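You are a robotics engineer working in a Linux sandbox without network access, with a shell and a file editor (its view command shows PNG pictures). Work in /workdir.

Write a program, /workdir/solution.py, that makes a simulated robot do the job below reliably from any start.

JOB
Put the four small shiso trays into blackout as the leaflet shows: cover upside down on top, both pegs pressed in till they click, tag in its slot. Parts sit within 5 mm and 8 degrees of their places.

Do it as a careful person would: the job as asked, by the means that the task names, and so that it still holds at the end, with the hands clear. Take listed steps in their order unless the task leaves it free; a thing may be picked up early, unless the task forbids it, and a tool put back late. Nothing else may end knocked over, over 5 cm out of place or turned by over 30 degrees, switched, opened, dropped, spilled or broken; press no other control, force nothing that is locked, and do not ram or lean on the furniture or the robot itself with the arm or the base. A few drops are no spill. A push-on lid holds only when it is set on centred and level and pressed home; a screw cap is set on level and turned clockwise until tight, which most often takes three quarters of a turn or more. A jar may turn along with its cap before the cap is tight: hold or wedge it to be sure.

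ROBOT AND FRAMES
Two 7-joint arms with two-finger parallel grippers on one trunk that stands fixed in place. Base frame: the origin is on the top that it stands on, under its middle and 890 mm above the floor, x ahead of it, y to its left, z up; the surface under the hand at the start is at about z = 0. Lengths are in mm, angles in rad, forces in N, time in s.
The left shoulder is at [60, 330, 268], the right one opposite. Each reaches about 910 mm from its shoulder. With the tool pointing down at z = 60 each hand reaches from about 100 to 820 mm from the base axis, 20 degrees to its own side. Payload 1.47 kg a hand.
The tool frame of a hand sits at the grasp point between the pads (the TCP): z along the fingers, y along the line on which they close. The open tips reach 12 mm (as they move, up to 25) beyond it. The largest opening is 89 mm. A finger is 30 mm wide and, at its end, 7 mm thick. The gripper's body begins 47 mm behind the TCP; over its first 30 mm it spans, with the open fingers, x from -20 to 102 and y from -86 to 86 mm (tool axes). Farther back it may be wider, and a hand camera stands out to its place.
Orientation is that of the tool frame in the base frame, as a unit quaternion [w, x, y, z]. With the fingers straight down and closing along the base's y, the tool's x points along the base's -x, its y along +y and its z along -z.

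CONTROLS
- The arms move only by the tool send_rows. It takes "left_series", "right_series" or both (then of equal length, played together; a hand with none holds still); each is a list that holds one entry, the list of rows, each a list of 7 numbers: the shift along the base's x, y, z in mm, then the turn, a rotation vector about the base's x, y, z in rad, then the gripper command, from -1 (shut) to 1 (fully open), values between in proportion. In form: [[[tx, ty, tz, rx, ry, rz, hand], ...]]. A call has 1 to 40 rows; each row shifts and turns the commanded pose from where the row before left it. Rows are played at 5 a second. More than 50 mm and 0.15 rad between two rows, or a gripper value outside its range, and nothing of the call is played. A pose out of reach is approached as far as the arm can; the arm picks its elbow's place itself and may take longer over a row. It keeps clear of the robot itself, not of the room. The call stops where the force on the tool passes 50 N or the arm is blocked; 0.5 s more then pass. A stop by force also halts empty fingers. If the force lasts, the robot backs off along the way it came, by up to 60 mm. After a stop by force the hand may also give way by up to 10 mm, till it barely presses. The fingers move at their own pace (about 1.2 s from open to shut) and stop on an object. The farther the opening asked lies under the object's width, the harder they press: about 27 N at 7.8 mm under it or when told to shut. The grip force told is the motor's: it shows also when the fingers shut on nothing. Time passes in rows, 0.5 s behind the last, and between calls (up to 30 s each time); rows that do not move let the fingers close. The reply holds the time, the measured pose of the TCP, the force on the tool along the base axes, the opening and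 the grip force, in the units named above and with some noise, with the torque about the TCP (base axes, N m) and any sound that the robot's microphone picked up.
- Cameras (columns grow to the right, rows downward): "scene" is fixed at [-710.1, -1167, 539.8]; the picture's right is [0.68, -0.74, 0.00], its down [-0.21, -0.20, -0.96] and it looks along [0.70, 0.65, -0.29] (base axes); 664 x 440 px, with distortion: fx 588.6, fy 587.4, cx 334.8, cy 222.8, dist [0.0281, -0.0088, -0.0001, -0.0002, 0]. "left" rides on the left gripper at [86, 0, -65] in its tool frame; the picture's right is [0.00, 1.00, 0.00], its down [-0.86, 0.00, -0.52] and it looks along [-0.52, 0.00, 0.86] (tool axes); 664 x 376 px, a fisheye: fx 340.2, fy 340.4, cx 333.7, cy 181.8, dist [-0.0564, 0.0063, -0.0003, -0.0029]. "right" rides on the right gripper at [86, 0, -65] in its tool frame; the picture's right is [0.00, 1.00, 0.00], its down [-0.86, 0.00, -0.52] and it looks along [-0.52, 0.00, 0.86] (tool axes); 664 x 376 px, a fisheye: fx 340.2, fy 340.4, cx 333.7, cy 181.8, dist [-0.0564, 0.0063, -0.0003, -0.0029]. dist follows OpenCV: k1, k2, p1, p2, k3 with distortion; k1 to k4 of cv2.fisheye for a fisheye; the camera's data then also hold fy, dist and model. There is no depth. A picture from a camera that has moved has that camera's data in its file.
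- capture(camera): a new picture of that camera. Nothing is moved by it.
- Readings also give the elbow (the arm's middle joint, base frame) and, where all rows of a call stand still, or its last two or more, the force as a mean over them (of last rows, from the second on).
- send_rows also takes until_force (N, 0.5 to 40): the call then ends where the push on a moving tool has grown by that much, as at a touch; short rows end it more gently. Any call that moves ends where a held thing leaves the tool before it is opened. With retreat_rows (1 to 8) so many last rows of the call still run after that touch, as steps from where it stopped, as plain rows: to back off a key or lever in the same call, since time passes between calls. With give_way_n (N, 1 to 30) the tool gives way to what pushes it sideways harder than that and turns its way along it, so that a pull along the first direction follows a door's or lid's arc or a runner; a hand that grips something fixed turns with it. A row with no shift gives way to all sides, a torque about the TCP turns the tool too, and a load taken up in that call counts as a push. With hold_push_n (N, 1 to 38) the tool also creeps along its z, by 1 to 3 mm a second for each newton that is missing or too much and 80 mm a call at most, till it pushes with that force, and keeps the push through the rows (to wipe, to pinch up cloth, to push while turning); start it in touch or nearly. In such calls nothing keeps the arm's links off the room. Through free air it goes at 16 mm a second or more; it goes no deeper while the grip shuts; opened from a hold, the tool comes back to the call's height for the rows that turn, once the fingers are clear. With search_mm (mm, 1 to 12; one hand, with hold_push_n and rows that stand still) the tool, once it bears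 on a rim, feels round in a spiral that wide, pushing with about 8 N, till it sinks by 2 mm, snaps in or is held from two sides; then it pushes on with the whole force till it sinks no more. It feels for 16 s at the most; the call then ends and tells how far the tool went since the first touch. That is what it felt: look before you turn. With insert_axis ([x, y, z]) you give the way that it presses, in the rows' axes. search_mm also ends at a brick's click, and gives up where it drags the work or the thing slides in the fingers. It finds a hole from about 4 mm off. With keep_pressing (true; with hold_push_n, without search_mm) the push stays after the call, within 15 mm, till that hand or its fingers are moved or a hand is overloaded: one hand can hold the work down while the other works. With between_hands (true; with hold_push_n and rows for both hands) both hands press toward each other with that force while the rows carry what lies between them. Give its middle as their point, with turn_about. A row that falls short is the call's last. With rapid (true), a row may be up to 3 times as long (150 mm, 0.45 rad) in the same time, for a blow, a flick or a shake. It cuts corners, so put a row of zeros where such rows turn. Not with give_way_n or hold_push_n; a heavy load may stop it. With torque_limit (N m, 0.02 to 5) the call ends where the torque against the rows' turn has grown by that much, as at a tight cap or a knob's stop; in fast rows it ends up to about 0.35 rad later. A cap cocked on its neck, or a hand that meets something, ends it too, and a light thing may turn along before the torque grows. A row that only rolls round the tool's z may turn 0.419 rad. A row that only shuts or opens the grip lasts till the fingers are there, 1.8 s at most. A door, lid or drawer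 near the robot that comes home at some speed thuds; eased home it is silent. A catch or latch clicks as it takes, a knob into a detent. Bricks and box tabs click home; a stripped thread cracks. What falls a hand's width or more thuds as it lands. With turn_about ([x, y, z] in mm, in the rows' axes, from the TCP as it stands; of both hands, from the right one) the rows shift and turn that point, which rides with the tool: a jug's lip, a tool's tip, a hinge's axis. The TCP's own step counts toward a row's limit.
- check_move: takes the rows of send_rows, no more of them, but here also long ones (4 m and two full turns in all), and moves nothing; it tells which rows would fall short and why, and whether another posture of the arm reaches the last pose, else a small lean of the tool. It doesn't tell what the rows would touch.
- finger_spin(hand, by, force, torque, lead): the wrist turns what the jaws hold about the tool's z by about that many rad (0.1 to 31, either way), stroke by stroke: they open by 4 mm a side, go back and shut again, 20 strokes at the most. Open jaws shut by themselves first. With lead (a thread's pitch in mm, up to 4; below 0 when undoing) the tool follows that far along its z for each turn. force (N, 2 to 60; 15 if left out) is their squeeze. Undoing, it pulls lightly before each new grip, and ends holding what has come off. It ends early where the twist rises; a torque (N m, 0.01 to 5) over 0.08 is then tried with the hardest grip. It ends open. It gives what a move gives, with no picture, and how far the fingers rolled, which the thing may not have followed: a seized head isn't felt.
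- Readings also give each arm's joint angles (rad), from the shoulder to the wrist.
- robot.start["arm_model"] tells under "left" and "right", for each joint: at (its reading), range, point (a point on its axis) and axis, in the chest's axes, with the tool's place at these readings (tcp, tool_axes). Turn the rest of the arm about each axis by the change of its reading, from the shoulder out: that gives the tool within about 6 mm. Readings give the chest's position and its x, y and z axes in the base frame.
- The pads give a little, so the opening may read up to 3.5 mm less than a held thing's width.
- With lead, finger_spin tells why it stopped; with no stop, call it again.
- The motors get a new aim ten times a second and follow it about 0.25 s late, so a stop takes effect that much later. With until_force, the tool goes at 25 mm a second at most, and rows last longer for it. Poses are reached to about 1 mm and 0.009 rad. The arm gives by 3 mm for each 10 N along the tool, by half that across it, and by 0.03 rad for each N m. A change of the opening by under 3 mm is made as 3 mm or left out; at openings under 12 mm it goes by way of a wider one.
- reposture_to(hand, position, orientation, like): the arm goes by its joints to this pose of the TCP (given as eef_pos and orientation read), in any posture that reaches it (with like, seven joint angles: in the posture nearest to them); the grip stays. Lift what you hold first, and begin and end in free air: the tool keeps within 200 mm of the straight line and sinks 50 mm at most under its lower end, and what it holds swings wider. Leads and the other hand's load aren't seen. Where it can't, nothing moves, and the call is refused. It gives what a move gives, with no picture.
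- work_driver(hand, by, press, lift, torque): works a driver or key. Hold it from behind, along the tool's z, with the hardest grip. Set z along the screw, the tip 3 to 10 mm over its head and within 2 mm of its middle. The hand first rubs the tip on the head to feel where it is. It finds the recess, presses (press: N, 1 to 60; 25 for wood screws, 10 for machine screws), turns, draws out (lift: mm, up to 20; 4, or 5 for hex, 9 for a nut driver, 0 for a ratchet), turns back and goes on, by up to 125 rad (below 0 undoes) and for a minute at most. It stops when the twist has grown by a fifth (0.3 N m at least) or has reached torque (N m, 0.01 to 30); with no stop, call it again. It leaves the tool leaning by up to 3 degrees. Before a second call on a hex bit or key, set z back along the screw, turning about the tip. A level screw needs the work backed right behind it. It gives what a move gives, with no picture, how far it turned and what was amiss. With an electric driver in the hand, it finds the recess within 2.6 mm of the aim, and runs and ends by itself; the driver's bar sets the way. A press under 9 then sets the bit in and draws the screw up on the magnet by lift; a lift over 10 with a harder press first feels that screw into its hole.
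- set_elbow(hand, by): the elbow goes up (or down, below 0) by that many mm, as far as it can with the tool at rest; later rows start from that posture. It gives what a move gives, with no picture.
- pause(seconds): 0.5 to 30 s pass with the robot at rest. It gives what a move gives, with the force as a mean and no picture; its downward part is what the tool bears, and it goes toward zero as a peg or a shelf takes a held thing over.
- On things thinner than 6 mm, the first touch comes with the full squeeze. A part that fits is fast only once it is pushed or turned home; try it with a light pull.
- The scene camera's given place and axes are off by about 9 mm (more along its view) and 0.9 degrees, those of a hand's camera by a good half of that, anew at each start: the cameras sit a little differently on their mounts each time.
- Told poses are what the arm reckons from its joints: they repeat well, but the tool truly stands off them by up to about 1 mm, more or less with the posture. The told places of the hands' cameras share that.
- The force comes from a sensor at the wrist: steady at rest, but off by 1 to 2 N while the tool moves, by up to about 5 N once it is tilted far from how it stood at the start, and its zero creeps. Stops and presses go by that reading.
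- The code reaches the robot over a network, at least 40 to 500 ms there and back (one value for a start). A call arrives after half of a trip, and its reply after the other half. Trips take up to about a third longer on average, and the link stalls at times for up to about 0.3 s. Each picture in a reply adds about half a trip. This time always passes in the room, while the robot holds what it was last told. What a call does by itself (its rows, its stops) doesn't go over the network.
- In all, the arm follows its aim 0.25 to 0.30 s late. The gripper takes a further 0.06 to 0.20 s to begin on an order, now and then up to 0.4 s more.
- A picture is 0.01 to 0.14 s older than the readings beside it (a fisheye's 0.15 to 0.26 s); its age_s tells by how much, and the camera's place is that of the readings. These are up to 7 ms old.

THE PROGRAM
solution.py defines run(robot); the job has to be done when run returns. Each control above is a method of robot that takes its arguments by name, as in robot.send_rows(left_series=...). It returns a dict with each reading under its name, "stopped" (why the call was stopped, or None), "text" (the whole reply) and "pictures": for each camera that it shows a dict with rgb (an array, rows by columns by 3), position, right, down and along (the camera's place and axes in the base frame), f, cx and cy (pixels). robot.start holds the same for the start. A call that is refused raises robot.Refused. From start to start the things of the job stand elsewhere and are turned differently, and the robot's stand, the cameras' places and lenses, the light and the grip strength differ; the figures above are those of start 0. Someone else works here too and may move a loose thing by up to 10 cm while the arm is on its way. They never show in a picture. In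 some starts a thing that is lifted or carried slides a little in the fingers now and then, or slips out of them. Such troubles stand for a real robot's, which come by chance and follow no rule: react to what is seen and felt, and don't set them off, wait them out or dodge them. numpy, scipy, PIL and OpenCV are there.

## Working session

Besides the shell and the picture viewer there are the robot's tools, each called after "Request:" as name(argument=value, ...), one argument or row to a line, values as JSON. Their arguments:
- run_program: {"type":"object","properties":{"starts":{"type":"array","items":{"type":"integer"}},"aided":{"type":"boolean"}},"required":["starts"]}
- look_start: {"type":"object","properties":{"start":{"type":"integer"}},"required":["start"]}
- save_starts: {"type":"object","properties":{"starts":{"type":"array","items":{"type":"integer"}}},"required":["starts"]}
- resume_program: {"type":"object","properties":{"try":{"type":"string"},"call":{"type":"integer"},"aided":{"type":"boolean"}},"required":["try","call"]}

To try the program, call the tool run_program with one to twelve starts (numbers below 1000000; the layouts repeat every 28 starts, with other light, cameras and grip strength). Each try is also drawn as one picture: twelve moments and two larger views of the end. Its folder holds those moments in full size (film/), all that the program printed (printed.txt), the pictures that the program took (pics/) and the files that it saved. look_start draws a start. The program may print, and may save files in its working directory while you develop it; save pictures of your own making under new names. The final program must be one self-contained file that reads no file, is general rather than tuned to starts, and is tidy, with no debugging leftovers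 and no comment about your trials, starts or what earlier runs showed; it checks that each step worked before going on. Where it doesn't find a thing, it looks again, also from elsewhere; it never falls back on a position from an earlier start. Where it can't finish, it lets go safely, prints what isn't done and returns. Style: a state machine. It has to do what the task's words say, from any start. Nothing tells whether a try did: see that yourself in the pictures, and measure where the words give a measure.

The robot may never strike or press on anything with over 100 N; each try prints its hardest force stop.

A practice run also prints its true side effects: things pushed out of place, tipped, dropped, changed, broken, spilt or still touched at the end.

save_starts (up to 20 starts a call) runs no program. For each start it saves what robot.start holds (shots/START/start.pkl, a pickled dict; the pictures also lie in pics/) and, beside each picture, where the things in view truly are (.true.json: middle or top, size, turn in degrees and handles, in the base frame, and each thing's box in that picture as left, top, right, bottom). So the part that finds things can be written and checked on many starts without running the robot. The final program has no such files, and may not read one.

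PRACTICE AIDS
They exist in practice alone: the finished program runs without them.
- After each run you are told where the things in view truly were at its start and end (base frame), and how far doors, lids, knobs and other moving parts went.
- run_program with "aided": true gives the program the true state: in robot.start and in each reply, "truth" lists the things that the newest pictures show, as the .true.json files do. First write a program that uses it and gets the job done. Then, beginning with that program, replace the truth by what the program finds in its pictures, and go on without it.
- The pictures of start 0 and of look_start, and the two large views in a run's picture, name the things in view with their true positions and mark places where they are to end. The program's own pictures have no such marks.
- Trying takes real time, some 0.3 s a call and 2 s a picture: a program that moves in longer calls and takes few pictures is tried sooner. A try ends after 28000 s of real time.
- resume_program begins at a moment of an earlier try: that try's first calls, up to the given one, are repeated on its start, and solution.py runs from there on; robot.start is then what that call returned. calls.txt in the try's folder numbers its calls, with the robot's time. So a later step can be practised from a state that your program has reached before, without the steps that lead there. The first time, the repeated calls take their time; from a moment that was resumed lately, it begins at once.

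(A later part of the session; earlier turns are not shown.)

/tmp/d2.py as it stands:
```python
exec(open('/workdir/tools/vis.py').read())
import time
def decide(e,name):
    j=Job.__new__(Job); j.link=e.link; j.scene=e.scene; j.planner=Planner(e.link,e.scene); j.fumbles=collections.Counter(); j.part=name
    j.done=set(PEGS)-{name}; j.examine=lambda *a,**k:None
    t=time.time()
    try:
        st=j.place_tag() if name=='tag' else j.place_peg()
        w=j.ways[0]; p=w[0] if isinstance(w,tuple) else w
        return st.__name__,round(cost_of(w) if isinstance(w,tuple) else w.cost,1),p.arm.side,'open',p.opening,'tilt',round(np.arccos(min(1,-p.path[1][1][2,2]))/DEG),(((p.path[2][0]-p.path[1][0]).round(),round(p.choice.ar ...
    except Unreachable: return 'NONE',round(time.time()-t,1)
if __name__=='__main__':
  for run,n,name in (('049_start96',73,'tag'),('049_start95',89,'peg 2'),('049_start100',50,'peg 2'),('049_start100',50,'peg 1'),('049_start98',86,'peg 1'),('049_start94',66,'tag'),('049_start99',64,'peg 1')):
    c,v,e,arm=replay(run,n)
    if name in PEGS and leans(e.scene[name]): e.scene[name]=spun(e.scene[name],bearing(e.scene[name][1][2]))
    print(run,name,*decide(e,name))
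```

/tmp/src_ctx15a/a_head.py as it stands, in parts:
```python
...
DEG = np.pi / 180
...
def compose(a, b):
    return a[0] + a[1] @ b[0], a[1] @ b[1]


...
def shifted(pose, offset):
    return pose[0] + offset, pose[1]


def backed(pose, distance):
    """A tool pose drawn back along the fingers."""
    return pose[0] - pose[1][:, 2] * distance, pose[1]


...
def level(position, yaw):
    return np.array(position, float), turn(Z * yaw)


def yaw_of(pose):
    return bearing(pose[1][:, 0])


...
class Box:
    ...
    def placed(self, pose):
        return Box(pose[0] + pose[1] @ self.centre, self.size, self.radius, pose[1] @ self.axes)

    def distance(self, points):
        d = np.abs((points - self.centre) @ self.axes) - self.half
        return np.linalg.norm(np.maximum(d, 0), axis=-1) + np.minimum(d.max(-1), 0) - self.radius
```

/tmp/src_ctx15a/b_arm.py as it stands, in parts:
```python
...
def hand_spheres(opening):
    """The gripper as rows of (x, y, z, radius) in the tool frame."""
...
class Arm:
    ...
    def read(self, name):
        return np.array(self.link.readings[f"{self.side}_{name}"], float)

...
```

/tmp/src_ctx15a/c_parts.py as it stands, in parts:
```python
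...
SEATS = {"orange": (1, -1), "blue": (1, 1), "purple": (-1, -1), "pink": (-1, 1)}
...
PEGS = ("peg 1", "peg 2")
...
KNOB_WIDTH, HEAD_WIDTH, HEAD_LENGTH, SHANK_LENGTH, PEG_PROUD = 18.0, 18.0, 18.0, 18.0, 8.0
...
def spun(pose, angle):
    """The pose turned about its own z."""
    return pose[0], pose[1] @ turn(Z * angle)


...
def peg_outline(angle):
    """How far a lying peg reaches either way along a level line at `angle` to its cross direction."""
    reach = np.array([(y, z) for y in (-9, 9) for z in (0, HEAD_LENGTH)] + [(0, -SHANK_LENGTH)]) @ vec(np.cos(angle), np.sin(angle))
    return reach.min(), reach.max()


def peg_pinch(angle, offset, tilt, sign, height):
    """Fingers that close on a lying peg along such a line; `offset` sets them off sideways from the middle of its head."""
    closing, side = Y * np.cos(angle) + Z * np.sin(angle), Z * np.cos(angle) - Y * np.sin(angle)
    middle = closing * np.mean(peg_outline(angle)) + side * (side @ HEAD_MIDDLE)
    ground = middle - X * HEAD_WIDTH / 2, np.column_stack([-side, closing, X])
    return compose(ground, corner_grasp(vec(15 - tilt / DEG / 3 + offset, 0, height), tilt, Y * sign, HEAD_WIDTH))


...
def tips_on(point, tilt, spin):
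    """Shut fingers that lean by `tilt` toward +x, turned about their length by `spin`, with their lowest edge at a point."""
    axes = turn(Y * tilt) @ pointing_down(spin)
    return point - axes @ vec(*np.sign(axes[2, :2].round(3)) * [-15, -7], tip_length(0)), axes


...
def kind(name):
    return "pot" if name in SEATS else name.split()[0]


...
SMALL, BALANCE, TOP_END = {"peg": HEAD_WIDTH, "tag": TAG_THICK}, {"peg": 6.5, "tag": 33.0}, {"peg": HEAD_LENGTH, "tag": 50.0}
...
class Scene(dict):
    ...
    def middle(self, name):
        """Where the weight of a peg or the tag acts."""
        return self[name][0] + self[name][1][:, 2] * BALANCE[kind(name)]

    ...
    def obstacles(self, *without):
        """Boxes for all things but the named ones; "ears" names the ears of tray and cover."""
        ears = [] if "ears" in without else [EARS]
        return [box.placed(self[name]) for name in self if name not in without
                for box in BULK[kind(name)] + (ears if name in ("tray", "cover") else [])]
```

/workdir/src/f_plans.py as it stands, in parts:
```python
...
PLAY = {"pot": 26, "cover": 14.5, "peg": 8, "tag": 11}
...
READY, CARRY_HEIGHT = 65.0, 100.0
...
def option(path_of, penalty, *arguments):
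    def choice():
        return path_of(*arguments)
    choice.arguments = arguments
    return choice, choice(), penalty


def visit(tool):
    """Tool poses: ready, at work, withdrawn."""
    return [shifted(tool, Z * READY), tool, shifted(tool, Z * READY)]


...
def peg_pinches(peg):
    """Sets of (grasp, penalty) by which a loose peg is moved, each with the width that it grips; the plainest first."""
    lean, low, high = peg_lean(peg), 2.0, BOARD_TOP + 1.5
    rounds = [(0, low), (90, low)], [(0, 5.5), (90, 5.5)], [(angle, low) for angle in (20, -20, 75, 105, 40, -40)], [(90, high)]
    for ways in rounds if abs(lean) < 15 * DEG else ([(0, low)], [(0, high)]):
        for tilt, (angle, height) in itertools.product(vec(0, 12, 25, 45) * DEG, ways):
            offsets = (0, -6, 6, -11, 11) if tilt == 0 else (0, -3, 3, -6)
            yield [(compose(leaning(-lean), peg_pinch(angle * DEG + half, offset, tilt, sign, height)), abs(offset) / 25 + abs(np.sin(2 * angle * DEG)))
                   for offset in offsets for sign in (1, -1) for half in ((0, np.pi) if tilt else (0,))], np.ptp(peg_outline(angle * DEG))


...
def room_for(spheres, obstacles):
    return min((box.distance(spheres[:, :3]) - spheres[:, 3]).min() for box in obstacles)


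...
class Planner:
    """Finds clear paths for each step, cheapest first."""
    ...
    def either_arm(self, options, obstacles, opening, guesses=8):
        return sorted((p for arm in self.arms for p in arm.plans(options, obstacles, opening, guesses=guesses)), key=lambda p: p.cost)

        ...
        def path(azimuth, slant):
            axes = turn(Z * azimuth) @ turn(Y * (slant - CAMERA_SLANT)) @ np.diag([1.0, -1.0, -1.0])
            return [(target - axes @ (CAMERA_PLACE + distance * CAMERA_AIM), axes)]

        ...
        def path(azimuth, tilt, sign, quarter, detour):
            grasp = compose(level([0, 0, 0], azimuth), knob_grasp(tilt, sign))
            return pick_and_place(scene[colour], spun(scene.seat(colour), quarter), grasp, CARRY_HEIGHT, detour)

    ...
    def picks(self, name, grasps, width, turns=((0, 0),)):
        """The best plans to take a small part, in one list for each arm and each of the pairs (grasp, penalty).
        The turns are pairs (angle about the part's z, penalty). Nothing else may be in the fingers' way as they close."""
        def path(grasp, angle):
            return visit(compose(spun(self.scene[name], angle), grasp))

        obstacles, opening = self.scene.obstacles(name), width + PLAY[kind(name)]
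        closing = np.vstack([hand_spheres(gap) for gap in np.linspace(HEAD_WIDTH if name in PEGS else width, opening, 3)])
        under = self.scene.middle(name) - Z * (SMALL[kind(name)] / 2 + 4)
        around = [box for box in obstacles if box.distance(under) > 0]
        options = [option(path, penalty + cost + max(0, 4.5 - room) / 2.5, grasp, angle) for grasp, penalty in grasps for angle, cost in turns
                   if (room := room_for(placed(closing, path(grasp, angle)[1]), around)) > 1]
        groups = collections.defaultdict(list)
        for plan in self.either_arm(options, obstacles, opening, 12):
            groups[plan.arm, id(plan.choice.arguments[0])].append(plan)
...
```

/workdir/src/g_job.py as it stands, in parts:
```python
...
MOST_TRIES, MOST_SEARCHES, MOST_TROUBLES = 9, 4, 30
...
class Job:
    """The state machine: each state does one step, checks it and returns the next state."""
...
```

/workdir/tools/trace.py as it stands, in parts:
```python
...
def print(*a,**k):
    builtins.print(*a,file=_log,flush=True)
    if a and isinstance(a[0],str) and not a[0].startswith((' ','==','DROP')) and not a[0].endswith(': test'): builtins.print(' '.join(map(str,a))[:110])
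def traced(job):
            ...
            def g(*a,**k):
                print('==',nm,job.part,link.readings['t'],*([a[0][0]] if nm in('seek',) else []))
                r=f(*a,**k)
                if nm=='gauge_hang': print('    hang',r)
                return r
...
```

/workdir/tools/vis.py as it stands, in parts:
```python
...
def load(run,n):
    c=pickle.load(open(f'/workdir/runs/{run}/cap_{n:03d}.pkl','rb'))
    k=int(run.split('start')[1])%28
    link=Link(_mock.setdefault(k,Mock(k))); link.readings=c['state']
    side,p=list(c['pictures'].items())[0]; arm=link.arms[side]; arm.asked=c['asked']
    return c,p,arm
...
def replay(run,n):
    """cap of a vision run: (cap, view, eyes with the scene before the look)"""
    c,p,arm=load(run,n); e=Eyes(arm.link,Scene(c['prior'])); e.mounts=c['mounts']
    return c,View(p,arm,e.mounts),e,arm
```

```bash
cd /workdir && cat > /tmp/d8.py <<'EOF'
exec(open('/tmp/d2.py').read().split("if __name__")[0])
import sys
run,n,name=sys.argv[1],int(sys.argv[2]),sys.argv[3]
c,v,e,arm=replay(run,n); s=e.scene; pose=s[name]
print({k:(p[0].round(),round(yaw_of(p)/DEG)) for k,p in s.items()})
P=Planner(e.link,s); ob=s.obstacles(name)
mid=s.middle(name)
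# where can shut tips stand around the peg at all
for dx,dy in ((0,-35),(0,0),(0,35),(-8,-30),(-25,0),(15,25)):
    opts=[]
    for az in range(0,360,15):
        for tilt in (0,6,12,18,25,35,45,60):
            for spin in range(0,360,30):
                t=compose(level([mid[0]+dx,mid[1]+dy,10],az*DEG),tips_on(Z*0,tilt*DEG,spin*DEG))
                if room_for(placed(hand_spheres(0),t),ob)>0: opts.append(((az,tilt,spin),[backed(t,READY),t],0))
    pl=P.either_arm(opts,ob,0,4)
    print((dx,dy),len(opts),len(pl),[(p.arm.side,p.choice,round(p.cost,1)) for p in list({p.choice:p for p in pl[::-1]}.values())[::-1][:8]])
EOF
time python3 /tmp/d8.py 061_start131 42 "peg 1"
```

```text
{'tray': (array([336., 222.,  48.]), -180), 'orange': (array([281., 277.,  14.]), -180), 'blue': (array([281., 167.,  14.]), -180), 'purple': (array([390., 277.,  14.]), -180), 'pink': (array([391., 168.,  14.]), -180), 'board': (array([320., 203.,   8.]), 0), 'cover': (array([326., 222.,  49.]), 5), 'leaflet': (array([507., 273.,   0.]), 0), 'bottle': (array([239., 765.,  -0.]), 170), 'tag': (array([183., 604.,  12.]), 0), 'peg 1': (array([186., 332.,  17.]), 88), 'peg 2': (array([336.,  88.,  54.]), -90)}
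(0, -35) 318 0 []
(0, 0) 564 96 [('left', (60, 60, 30), np.float64(1.0)), ('left', (75, 60, 60), np.float64(1.0)), ('left', (75, 45, 30), np.float64(1.3)), ('left', (30, 45, 300), np.float64(0.9)), ('left', (60, 45, 150), np.float64(1.1)), ('left', (75, 45, 120), np.float64(1.4)), ('left', (90, 45, 60), np.float64(1.6)), ('left', (15, 18, 300), np.float64(1.7))]
(0, 35) 1731 392 [('left', (60, 60, 30), np.float64(0.8)), ('left', (45, 45, 90), np.float64(0.8)), ('left', (60, 45, 150), np.float64(0.8)), ('left', (15, 45, 300), np.float64(0.9)), ('left', (30, 45, 270), np.float64(0.9)), ('left', (15, 45, 270), np.float64(0.9)), ('left', (60, 45, 270), np.float64(1.0)), ('left', (60, 60, 60), np.float64(1.0))]
(-8, -30) 630 0 []
(-25, 0) 1628 31 [('left', (45, 45, 270), np.float64(1.4)), ('left', (45, 45, 60), np.float64(1.5)), ('left', (45, 45, 240), np.float64(1.3)), ('left', (60, 45, 240), np.float64(1.7)), ('left', (60, 45, 270), np.float64(2.0)), ('left', (60, 45, 90), np.float64(2.0)), ('left', (75, 45, 240), np.float64(2.2)), ('left', (75, 45, 60), np.float64(2.5))]
(15, 25) 1202 382 [('left', (60, 45, 60), np.float64(0.7)), ('left', (60, 45, 90), np.float64(0.8)), ('left', (45, 45, 210), np.float64(0.8)), ('left', (45, 45, 270), np.float64(1.0)), ('left', (45, 45, 300), np.float64(1.0)), ('left', (30, 45, 300), np.float64(0.8)), ('left', (75, 60, 60), np.float64(1.0)), ('left', (75, 45, 270), np.float64(1.1))]
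real	0m15.479s
user	0m15.257s
sys	0m0.189s
```

```bash
cd /workdir && cat > /tmp/d9.py <<'EOF'
exec(open('/tmp/d2.py').read().split("if __name__")[0])
import sys
run,n,name=sys.argv[1],int(sys.argv[2]),sys.argv[3]
c,v,e,arm=replay(run,n); s=e.scene; pose=s[name]
P=Planner(e.link,s); ob=s.obstacles(name)
for angle in (0,10,-10,20,-20,30,-30,40,-40,55,-55,75,105,90):
  for tilt in (0,12,25,35,45,55):
    ks=[(offset,sign,half,h) for offset in (0,-3,3,-6,6,-11) for sign in (1,-1) for half in (0,np.pi) for h in (2,5.5)]
    gs=[(peg_pinch(angle*DEG+half,offset,tilt*DEG,sign,h),0) for offset,sign,half,h in ks]
    pk=P.picks(name,gs,np.ptp(peg_outline(angle*DEG)))
    if pk:
        b=min(pk,key=lambda p:p[0].cost)[0]
        print(angle,tilt,len(pk),b.arm.side,round(b.cost,1),[k for k,g in zip(ks,gs) if g[0] is b.choice.arguments[0]])
EOF
time python3 /tmp/d9.py 061_start131 42 "peg 1"
```

```text
0 45 1 left 2.6 [(6, 1, 3.141592653589793, 5.5)]
0 55 1 left 4.3 [(6, 1, 3.141592653589793, 5.5)]
real	0m6.794s
user	0m6.701s
sys	0m0.042s
```

```bash
cd /workdir && cat /tmp/exp_r.py; cat tools/mk.sh; cat tools/trace.py tools/trace_eyes.py; grep -n -E " 5(0[0-9]|1[0-9]|2[0-9])\.[0-9]" runs/061_start131/calls.txt | head -20; head -3 runs/061_start131/calls.txt
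```

```text
def run(robot):
    job=traced(Job(robot)); c=pickle.load(open('/workdir/runs/059_start129/cap_010.pkl','rb'))
    job.scene.clear(); job.scene.update(c['prior']); job.eyes.mounts.update(c['mounts']); job.done|={'survey','pots','cover','peg 1',*SEATS}
    globals().update(MOST_TRIES=5,MOST_SEARCHES=1)
    for arm in job.planner.arms: arm.asked=arm.opening
    job.raise_hands=job.choose; job.run()
#!/bin/bash
# dev build: src + dev helpers + given files
cd /workdir; cat src/[a-y]_*.py tools/dev.py ${@:-exp.py} > solution.py; python3 -c "import ast;ast.parse(open('solution.py').read())"

import builtins
_log=open('log.txt','w')
def print(*a,**k):
    builtins.print(*a,file=_log,flush=True)
    if a and isinstance(a[0],str) and not a[0].startswith((' ','==','DROP')) and not a[0].endswith(': test'): builtins.print(' '.join(map(str,a))[:110])
def traced(job):
    link=job.link; oc=link.call; cpu=[time.process_time()]
    def call(name,**k):
        h=k.get('hand') or ('left' if 'left_series' in k else 'right'); arm=link.arms[h]; q0=arm.posture; t0=link.readings['t']+time.process_time()-cpu[0]
        try: return oc(name,**k)
        except Unreachable as e:
            print('      REFUSED',name,h,q0,k.get('like') and np.array(k['like']),e); name='pause'; raise
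        finally:
            r=link.readings; cpu[0]=time.process_time()
            extra=[l.replace("the force on the tool changed by as much as was asked; the commanded pose now lies on the row's line, as far along as the tool got",'TOUCH') for l in r['text'].split('\n') if not l.startswith(('left_','right_','t:','chest','left joints','right joints','stops so far','head pan'))]
            if name=='reposture_to': print('      GLIDE',h,round(r['t']-t0,2),round(np.abs(arm.posture-q0).max(),2),round(np.abs(arm.posture-k['like']).max(),2),q0.round(2).tolist(),arm.posture.round(2).tolist())
            if name!='pause' and (extra or 'until_force' in k or name=='send_rows' and np.abs(arm.force).max()>5):
                print('     ',name,h,k.get('until_force',''),r['t'],r[h+'_eef_pos'],'F',r[h+'_wrist_force'],'w',r[h+'_gripper_width'],extra)
    link.call=call
    for nm in ('survey','calibrate','seat_pot','check_pots','lay_cover','shift_cover','place_peg','shift_part','place_tag','peg_to_rack','peg_to_tray','press_peg','insert_tag','check_all','recover','seek','gauge_hang','find_again','push_part'):
        def wrap_(f,nm=nm):
            def g(*a,**k):
                print('==',nm,job.part,link.readings['t'],*([a[0][0]] if nm in('seek',) else []))
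                r=f(*a,**k)
                if nm=='gauge_hang': print('    hang',r)
                return r
            g.__name__=nm; return g
        if hasattr(job,nm): setattr(job,nm,wrap_(getattr(job,nm)))
    oe=job.enter
    def enter(plans):
        p=oe(plans); print('   plan',p.arm.side,round(p.cost,1),'tilt',round(np.arccos(min(1,-p.path[min(1,len(p.path)-1)][1][2,2]))/DEG),'args',[np.round(np.array(a,float),2).tolist() for b in getattr(p.choice,'arguments',()) for a in (b[:10]+b[11:] if isinstance(b,Flip) else [b[0]] if isinstance(b,tuple) else [b])]); return p
    job.enter=enter
    return job
def run(robot):
    traced(Job(robot)).run()

TRUE_NAME={'tray':'watering','cover':'cover','tag':'crop tag','board':'board','pot':'shiso','peg':'rim peg','leaflet':'leaflet','bottle':'bottle'}
_caps=[0]; _ctx={}
_op=Eyes.picture
def _picture(s,arm):
    s.link.rest(); r=s.link.robot.capture(camera=arm.side); _caps[0]+=1
    pickle.dump(dict(pictures=r['pictures'],truth=r.get('truth'),state={k:v for k,v in s.link.readings.items() if k not in('truth','pictures')},names=_ctx.get('names',()),held=_ctx.get('held'),prior=dict(s.scene),asked=arm.asked,mounts=dict(s.mounts)),open(f'cap_{_caps[0]:03d}.pkl','wb'))
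    _ctx['truth']=r.get('truth')
    return View(r['pictures'][arm.side],arm,s.mounts)
Eyes.picture=_picture
def _desc(s,n):
    p=s.scene[n]; out=f'{n} {p[0].round(1).tolist()} yaw {yaw_of(p)/DEG:.0f} tilt {np.arccos(np.clip(p[1][2,2],-1,1))/DEG:.0f}'
    k=kind(n); c=[t for t in _ctx.get('truth') or [] if TRUE_NAME.get(k,'?') in t['name'] and 'trigger' not in t['name']]
    if c and k not in('leaflet','bottle','board'):
        mid=p[0]+p[1]@{'tray':vec(9,0,-20)}.get(k,Z*{'pot':31.5,'tag':25,'cover':-20}.get(k,0))
        t=min(c,key=lambda t:np.linalg.norm(t['centre']-mid)); out+=f' ERR {(mid-t["centre"]).round(1).tolist()} ttilt {t["tilt"]}'
    return out
_or=Eyes.review
def _review(s,arm,names,held):
    _ctx.update(names=names,held=held); _ctx['in']=1; before=dict(s.scene); t=time.process_time()
    missed=_or(s,arm,names,held); _ctx.update(names=(),held=None); _ctx['in']=0
    for n in s.scene:
        d=np.linalg.norm(s.scene[n][0]-before[n][0])
        if n in names or n==held or d>4 or n in missed: print(f'   see {_caps[0]}','MISSED'*(n in missed),_desc(s,n),f'moved {d:.1f}')
    if time.process_time()-t>3: print('   slow',round(time.process_time()-t,1))
    return missed
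Eyes.review=_review
_oa=Eyes.accept
def _accept(s,name,seen):
    ok=_oa(s,name,seen)
    if not _ctx.get('in'): print(f'   found {_caps[0]}',ok,round(merit(seen),2),seen.count,_desc(s,name) if ok else name)
    return ok
Eyes.accept=_accept
316:316 500.9 s send_rows
317:317 502.4 s send_rows
318:318 504.0 s send_rows
319:319 505.6 s send_rows
320:320 508.2 s send_rows
321:321 509.6 s reposture_to
322:322 510.9 s reposture_to
323:323 512.3 s reposture_to
324:324 513.6 s reposture_to
325:325 514.9 s reposture_to
326:326 516.3 s reposture_to
327:327 517.5 s send_rows
328:328 518.6 s pause
329:329 518.6 s capture
330:330 520.8 s reposture_to
331:331 522.8 s reposture_to
332:332 524.0 s reposture_to
333:333 525.3 s reposture_to
334:334 526.4 s pause
335:335 526.4 s capture
1 1.4 s send_rows
2 3.0 s send_rows
3 4.2 s reposture_to
```

```bash
cd /workdir && cp -r src /tmp/src_ctx16a && python3 - <<'EOF'
p='src/f_plans.py'; s=open(p).read()
s=s.replace("if tilt == 0 else (0, -3, 3, -6)\n","if tilt == 0 else (0, -3, 3, -6) if angle else (0, -3, 3, -6, 6)\n")
open(p,'w').write(s)
EOF
time python3 /tmp/d4.py 061_start131 42 "peg 1"; time python3 /tmp/d4.py 061_start131 46 "peg 1"
```

```text
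[186. 332.  17.] [[ 0.    1.    0.07]
 [ 0.   -0.07  1.  ]
 [ 1.   -0.   -0.  ]] board [-135.  128.    9.] tray [ 149. -110.  -31.]
pinches 1 [np.float64(2.9)] 1.3718137741088867
shift_part 4.0 left open 26.0 tilt 45  2.2
[185. 331.  17.] [[ 0.    1.    0.08]
 [ 0.   -0.08  1.  ]
 [ 1.    0.   -0.  ]] board [-135.  128.    9.] tray [ 150. -110.  -31.]
pinches 1 [np.float64(2.8)] 1.1480467319488525
shift_part 3.9 left open 26.0 tilt 45  1.8
real	0m4.122s
user	0m4.071s
sys	0m0.036s

real	0m3.390s
user	0m3.357s
sys	0m0.032s
```

```bash
cd /workdir && cat > /tmp/exp_r.py <<'EOF'

def run(robot):
    job=traced(Job(robot)); c=pickle.load(open('/workdir/runs/061_start131/cap_041.pkl','rb'))
    job.scene.clear(); job.scene.update(c['prior']); job.eyes.mounts.update(c['mounts']); job.done|={'survey','pots','cover','peg 2',*SEATS}
    globals().update(MOST_TRIES=5,MOST_SEARCHES=2)
    for arm in job.planner.arms: arm.asked=arm.opening
    job.raise_hands=job.choose; job.run()
EOF
tools/mk.sh tools/trace.py tools/trace_eyes.py /tmp/exp_r.py
```

```text
(no output)
```

Request:
resume_program(
  try="061_start131",
  call=329,
)

```text
start 131: the program ran to its end; ended at 689 s after 122 calls; force stops 0; side effects: none; picture: runs/062_start131/film.png
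truly, at the start (base frame, mm): square watering tray middle [326.0, 222.0, 28.0], turned -90.0 degrees; small shiso tray middle [282.0, 598.0, 40.0], turned -91.0 degrees; small shiso tray middle [419.0, 457.0, 40.0], turned 0.0 degrees; small shiso tray middle [281.0, 458.0, 40.0], turned 91.0 degrees; small shiso tray middle [466.0, 617.0, 40.0], turned -105.0 degrees; square cover tray middle [232.0, -120.0, 28.0], turned 2.0 degrees; crop tag middle [184.0, 603.0, 37.0], turned -90.0 degrees; rim peg middle [190.0, 392.0, 17.0], turned 175.0 degrees; rim peg middle [183.0, 458.0, 29.0], turned -90.0 degrees; misting bottle trigger middle [269.0, 758.0, 184.0], turned to -0.0 degrees (shut 0.0, open 20.0); misting bottle middle [239.0, 763.0, 114.0], turned 170.0 degrees; blackout leaflet middle [600.0, 274.0, 133.0], turned -90.0 degrees; tray work board middle [319.0, 202.0, 17.0], turned -90.0 degrees
truly, at the end (base frame, mm): square watering tray middle [327.0, 222.0, 28.0], turned -90.0 degrees; square cover tray middle [324.0, 221.0, 68.0], turned -85.0 degrees; crop tag middle [184.0, 603.0, 37.0], turned -90.0 degrees; rim peg middle [185.0, 332.0, 17.0], turned 174.0 degrees; rim peg middle [337.0, 88.0, 54.0], turned 121.0 degrees; tray work board middle [320.0, 202.0, 17.0], turned -90.0 degrees; misting bottle trigger middle [269.0, 758.0, 184.0], turned to -0.0 degrees (shut 0.0, open 20.0); blackout leaflet middle [600.0, 274.0, 133.0], turned -90.0 degrees; misting bottle middle [239.0, 763.0, 114.0], turned 170.0 degrees
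truly, parts that move: misting bottle trigger turns from 0 (shut) to 20 (open) degrees: -0 at the start, -0 to -0 on the way, -0 at the end
shift_part: the fingers met something above peg 1
shift_part: the fingers met something above peg 1
shift_part: the fingers met something above peg 1
shift_part: the fingers met something above peg 1
shift_part: the fingers met something above peg 1
Not done: peg 1, tag
```

```bash
cd /workdir && grep -v GLIDE runs/062_start131/log.txt | head -30 | cut -c1-220; ls runs/062_start131; cat /tmp/v1.py
```

```text
== place_peg peg 1 518.6
   plan left 0.2 tilt 25 args [3.93, 0.0]
   see 1  cover [325.5, 221.9, 48.8] yaw 5 tilt 180 moved 0.6
== shift_part peg 1 525.5
   plan left 2.8 tilt 45 args [[24.91, 0.0, 22.19], 0.0]
   see 2  peg 1 [185.5, 332.0, 17.0] yaw 100 tilt 90 moved 0.4
      send_rows left 6 540.2 [187.2, 354.6, 72.5] F [0.0, 0.0, 0.3] w 25.6 ['stopped in row 9 (left hand): TOUCH']
shift_part: the fingers met something above peg 1
== recover peg 1 540.2
== find_again peg 1 543.0
   plan left 0.5 tilt 25 args [3.14, 0.0]
   found 3 True 0.78 46 peg 1 [185.2, 331.4, 17.0] yaw 83 tilt 90
== place_peg peg 1 551.4
   plan left 0.2 tilt 25 args [3.93, 0.0]
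   see 4  cover [325.0, 222.0, 48.8] yaw 5 tilt 180 moved 0.5
== shift_part peg 1 557.4
   plan left 3.3 tilt 45 args [[24.91, 0.0, 22.19], 0.0]
   see 5  peg 1 [185.4, 332.2, 17.0] yaw 87 tilt 90 moved 0.8
      send_rows left 6 573.4 [187.4, 354.7, 72.5] F [-0.3, 0.0, 0.8] w 25.9 ['stopped in row 10 (left hand): TOUCH']
shift_part: the fingers met something above peg 1
== recover peg 1 573.4
== find_again peg 1 576.2
   plan left 0.3 tilt 25 args [3.93, 0.0]
   found 6 True 0.77 47 peg 1 [185.3, 331.4, 17.0] yaw 85 tilt 90
== place_peg peg 1 584.7
   plan left 0.2 tilt 25 args [3.93, 0.0]
   see 7  cover [324.8, 221.6, 48.8] yaw 5 tilt 180 moved 0.4
== shift_part peg 1 589.7
   plan left 2.8 tilt 45 args [[24.91, 0.0, 22.19], 0.0]
   see 8  peg 1 [185.5, 332.1, 17.0] yaw 87 tilt 90 moved 0.7
calls.txt
cap_001.pkl
cap_002.pkl
cap_003.pkl
cap_004.pkl
cap_005.pkl
cap_006.pkl
cap_007.pkl
cap_008.pkl
cap_009.pkl
cap_010.pkl
cap_011.pkl
cap_012.pkl
cap_013.pkl
cap_014.pkl
cap_015.pkl
film
film.png
log.txt
pics
printed.txt
solution.py
exec(open('/workdir/tools/vis.py').read())
ims=[]
N=len(glob.glob('/workdir/runs/061_start131/cap_*')); M=len(glob.glob('/workdir/runs/061_start141/cap_*'))
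for r,n in (('061_start131',N),('061_start131',N-3),('061_start141',M-1),('061_start141',M)):
    c,v,e,a=replay(r,n); ims.append(overlay(v,e.scene,[],scale=1.2,mask=False,text=f'{r} {n}'))
montage(ims,2,'/workdir/view/a.png')
```

```bash
cd /workdir && grep -E "TOUCH|stopped" runs/062_start131/log.txt | cut -c1-250; grep -B8 -m2 TOUCH runs/062_start131/log.txt | cut -c1-220; ls runs/062_start131/film; grep -l "met something above" runs/0[5-6]*/log.txt; grep -B1 "met something above" runs/0[4-6]*/log.txt | grep TOUCH | cut -c1-200
```

```text
      send_rows left 6 540.2 [187.2, 354.6, 72.5] F [0.0, 0.0, 0.3] w 25.6 ['stopped in row 9 (left hand): TOUCH']
      send_rows left 6 573.4 [187.4, 354.7, 72.5] F [-0.3, 0.0, 0.8] w 25.9 ['stopped in row 10 (left hand): TOUCH']
      send_rows left 6 606.9 [187.0, 354.5, 72.4] F [-0.1, 0.1, 0.7] w 25.6 ['stopped in row 10 (left hand): TOUCH']
      send_rows left 6 645.8 [187.1, 354.7, 72.2] F [-0.3, -0.1, 0.7] w 25.6 ['stopped in row 10 (left hand): TOUCH']
      send_rows left 6 677.7 [187.3, 353.9, 72.6] F [-0.5, 0.7, 0.8] w 25.9 ['stopped in row 9 (left hand): TOUCH']
   plan left 0.2 tilt 25 args [3.93, 0.0]
   see 1  cover [325.5, 221.9, 48.8] yaw 5 tilt 180 moved 0.6
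== shift_part peg 1 525.5
      GLIDE right 0.83 0.0 0.02 [0.59, -0.73, -1.31, 1.7, -0.68, 1.58, -1.21] [0.59, -0.73, -1.31, 1.7, -0.68, 1.58, -1.21]
      GLIDE left 1.19 0.37 0.01 [-0.14, -0.34, 0.12, 2.22, 0.33, 1.59, -2.45] [-0.32, -0.44, -0.19, 2.6, 0.27, 1.46, -2.52]
      GLIDE left 1.2 0.37 0.03 [-0.32, -0.44, -0.19, 2.6, 0.27, 1.46, -2.52] [-0.46, -0.55, -0.53, 2.96, 0.19, 1.32, -2.59]
   plan left 2.8 tilt 45 args [[24.91, 0.0, 22.19], 0.0]
   see 2  peg 1 [185.5, 332.0, 17.0] yaw 100 tilt 90 moved 0.4
      send_rows left 6 540.2 [187.2, 354.6, 72.5] F [0.0, 0.0, 0.3] w 25.6 ['stopped in row 9 (left hand): TOUCH']
--
   plan left 0.2 tilt 25 args [3.93, 0.0]
   see 4  cover [325.0, 222.0, 48.8] yaw 5 tilt 180 moved 0.5
== shift_part peg 1 557.4
      GLIDE left 1.99 0.36 0.01 [0.13, -0.34, -0.12, 2.22, 0.27, 1.56, -2.38] [0.12, -0.55, -0.49, 2.47, 0.08, 1.49, -2.28]
      GLIDE left 1.2 0.35 0.0 [0.12, -0.55, -0.49, 2.47, 0.08, 1.49, -2.28] [0.08, -0.75, -0.83, 2.71, -0.1, 1.42, -2.2]
      GLIDE left 1.2 0.35 0.01 [0.08, -0.75, -0.83, 2.71, -0.1, 1.42, -2.2] [0.05, -0.94, -1.18, 2.96, -0.29, 1.34, -2.12]
   plan left 3.3 tilt 45 args [[24.91, 0.0, 22.19], 0.0]
   see 5  peg 1 [185.4, 332.2, 17.0] yaw 87 tilt 90 moved 0.8
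      send_rows left 6 573.4 [187.4, 354.7, 72.5] F [-0.3, 0.0, 0.8] w 25.9 ['stopped in row 10 (left hand): TOUCH']
00_0s.png
01_23s.png
02_58s.png
03_99s.png
04_125s.png
05_157s.png
06_224s.png
07_279s.png
08_350s.png
09_434s.png
10_596s.png
11_689s.png
runs/062_start131/log.txt
runs/049_start95/log.txt-      send_rows right 5 1263.7 [359.3, -337.4, 55.3] F [2.3, 2.2, 0.2] w 26.0 ['stopped in row 4 (right hand): TOUCH']
runs/049_start97/log.txt-      send_rows right 5 959.7 [446.5, -131.1, 59.8] F [0.9, 0.5, 0.9] w 30.8 ['stopped in row 3 (right hand): TOUCH']
runs/062_start131/log.txt-      send_rows left 6 540.2 [187.2, 354.6, 72.5] F [0.0, 0.0, 0.3] w 25.6 ['stopped in row 9 (left hand): TOUCH']
runs/062_start131/log.txt-      send_rows left 6 573.4 [187.4, 354.7, 72.5] F [-0.3, 0.0, 0.8] w 25.9 ['stopped in row 10 (left hand): TOUCH']
runs/062_start131/log.txt-      send_rows left 6 606.9 [187.0, 354.5, 72.4] F [-0.1, 0.1, 0.7] w 25.6 ['stopped in row 10 (left hand): TOUCH']
runs/062_start131/log.txt-      send_rows left 6 645.8 [187.1, 354.7, 72.2] F [-0.3, -0.1, 0.7] w 25.6 ['stopped in row 10 (left hand): TOUCH']
runs/062_start131/log.txt-      send_rows left 6 677.7 [187.3, 353.9, 72.6] F [-0.5, 0.7, 0.8] w 25.9 ['stopped in row 9 (left hand): TOUCH']
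```

View /workdir/runs/062_start131/film.png

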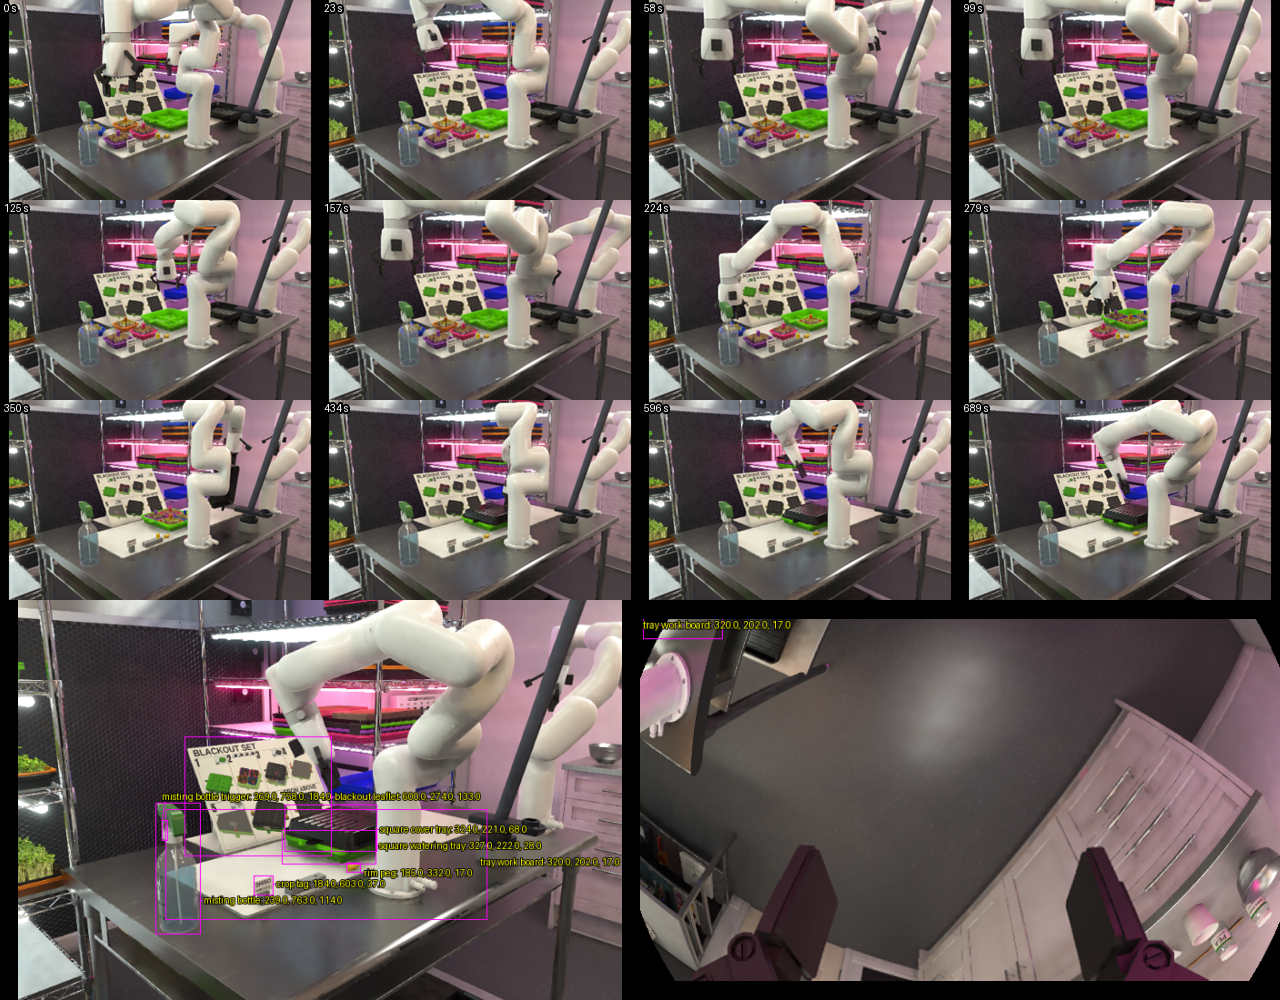

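```bash
cd /workdir && python3 - <<'EOF'
p='src/f_plans.py'; s=open(p).read()
def sub(a,b):
    global s
    assert s.count(a)==1,(a,s.count(a)); s=s.replace(a,b)
sub('''def visit(tool):
    """Tool poses: ready, at work, withdrawn."""
    return [shifted(tool, Z * READY), tool, shifted(tool, Z * READY)]
''','''def visit(tool, lengthwise=False):
    """Tool poses: ready, at work, withdrawn; the fingers come from above, or along their own length."""
    ready = backed(tool, READY) if lengthwise else shifted(tool, Z * READY)
    return [ready, tool, ready]
''')
sub('''        def path(grasp, angle):
            return visit(compose(spun(self.scene[name], angle), grasp))

        obstacles, opening = self.scene.obstacles(name), width + PLAY[kind(name)]
        closing = np.vstack([hand_spheres(gap) for gap in np.linspace(HEAD_WIDTH if name in PEGS else width, opening, 3)])
        under = self.scene.middle(name) - Z * (SMALL[kind(name)] / 2 + 4)
        around = [box for box in obstacles if box.distance(under) > 0]
        options = [option(path, penalty + cost + max(0, 4.5 - room) / 2.5, grasp, angle) for grasp, penalty in grasps for angle, cost in turns
                   if (room := room_for(placed(closing, path(grasp, angle)[1]), around)) > 1]
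        groups = collections.defaultdict(list)
''','''        def path(grasp, angle, lengthwise=False):
            return visit(compose(spun(self.scene[name], angle), grasp), lengthwise)

        obstacles, opening = self.scene.obstacles(name), width + PLAY[kind(name)]
        closing = np.vstack([hand_spheres(gap) for gap in np.linspace(HEAD_WIDTH if name in PEGS else width, opening, 3)])
        under = self.scene.middle(name) - Z * (SMALL[kind(name)] / 2 + 4)
        around, options, groups = [box for box in obstacles if box.distance(under) > 0], [], collections.defaultdict(list)
        for (grasp, penalty), (angle, cost) in itertools.product(grasps, turns):
            tool = path(grasp, angle)[1]
            room = room_for(placed(closing, tool), around)
            if room > 1:
                overhung = room_for(np.vstack([placed(closing, shifted(tool, Z * height)) for height in (10, 20, 45)]), around) < 0
                options.append(option(path, penalty + cost + max(0, 4.5 - room) / 2.5 + overhung / 2, grasp, angle, overhung))
''')
open(p,'w').write(s)
EOF
time python3 /tmp/d4.py 061_start131 42 "peg 1"; time python3 /tmp/d4.py 061_start131 46 "peg 1"; time python3 /tmp/d9.py 061_start131 42 "peg 1"
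```

```text
[186. 332.  17.] [[ 0.    1.    0.07]
 [ 0.   -0.07  1.  ]
 [ 1.   -0.   -0.  ]] board [-135.  128.    9.] tray [ 149. -110.  -31.]
pinches 1 [np.float64(3.4)] 1.8839600086212158
shift_part 4.3 left open 26.0 tilt 45  3.5
[185. 331.  17.] [[ 0.    1.    0.08]
 [ 0.   -0.08  1.  ]
 [ 1.    0.   -0.  ]] board [-135.  128.    9.] tray [ 150. -110.  -31.]
pinches 1 [np.float64(3.3)] 2.049875497817993
shift_part 4.2 left open 26.0 tilt 45  3.4
0 45 1 left 3.2 [(6, 1, 3.141592653589793, 5.5)]
0 55 4 left 2.3 [(6, 1, 3.141592653589793, 5.5)]
-10 25 2 left 4.1 [(6, 1, 3.141592653589793, 2)]
-10 35 2 left 4.0 [(6, -1, 3.141592653589793, 5.5)]
-10 45 2 left 3.5 [(6, 1, 3.141592653589793, 5.5)]
-10 55 5 left 3.2 [(6, 1, 3.141592653589793, 5.5)]
real	0m6.426s
user	0m5.964s
sys	0m0.138s

real	0m6.046s
user	0m5.852s
sys	0m0.048s

real	0m8.576s
user	0m8.419s
sys	0m0.075s
```

```bash
cd /workdir && sed -i 's/vec(0, 12, 25, 45) \* DEG, ways/vec(0, 12, 25, 45, 55) * DEG, ways/' src/f_plans.py && time python3 /tmp/d4.py 061_start131 42 "peg 1"; tools/mk.sh tools/trace.py tools/trace_eyes.py /tmp/exp_r.py
```

```text
[186. 332.  17.] [[ 0.    1.    0.07]
 [ 0.   -0.07  1.  ]
 [ 1.   -0.   -0.  ]] board [-135.  128.    9.] tray [ 149. -110.  -31.]
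pinches 5 [np.float64(2.6), np.float64(3.0), np.float64(3.2), np.float64(3.4), np.float64(5.0)] 2.542630672454834
shift_part 4.5 left open 26.0 tilt 45  4.5
real	0m7.800s
user	0m7.537s
sys	0m0.079s
```

Request:
resume_program(
  try="061_start131",
  call=329,
)

```text
start 131: the program ran to its end; ended at 754 s after 164 calls; force stops 0; side effects: none; picture: runs/063_start131/film.png
truly, at the start (base frame, mm): square watering tray middle [326.0, 222.0, 28.0], turned -90.0 degrees; small shiso tray middle [282.0, 598.0, 40.0], turned -91.0 degrees; small shiso tray middle [419.0, 457.0, 40.0], turned 0.0 degrees; small shiso tray middle [281.0, 458.0, 40.0], turned 91.0 degrees; small shiso tray middle [466.0, 617.0, 40.0], turned -105.0 degrees; square cover tray middle [232.0, -120.0, 28.0], turned 2.0 degrees; crop tag middle [184.0, 603.0, 37.0], turned -90.0 degrees; rim peg middle [190.0, 392.0, 17.0], turned 175.0 degrees; rim peg middle [183.0, 458.0, 29.0], turned -90.0 degrees; misting bottle trigger middle [269.0, 758.0, 184.0], turned to -0.0 degrees (shut 0.0, open 20.0); misting bottle middle [239.0, 763.0, 114.0], turned 170.0 degrees; blackout leaflet middle [600.0, 274.0, 133.0], turned -90.0 degrees; tray work board middle [319.0, 202.0, 17.0], turned -90.0 degrees
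truly, at the end (base frame, mm): square watering tray middle [328.0, 222.0, 28.0], turned -90.0 degrees; square cover tray middle [337.0, 222.0, 68.0], turned -90.0 degrees; crop tag middle [205.0, 222.0, 51.0], turned 90.0 degrees; rim peg middle [337.0, 356.0, 54.0], turned 46.0 degrees; rim peg middle [336.0, 88.0, 54.0], turned 121.0 degrees; misting bottle trigger middle [269.0, 758.0, 184.0], turned to -0.0 degrees (shut 0.0, open 20.0); misting bottle middle [239.0, 763.0, 114.0], turned 170.0 degrees
truly, parts that move: misting bottle trigger turns from 0 (shut) to 20 (open) degrees: -0 at the start, -0 to -0 on the way, -0 at the end
The blackout set is complete.
```

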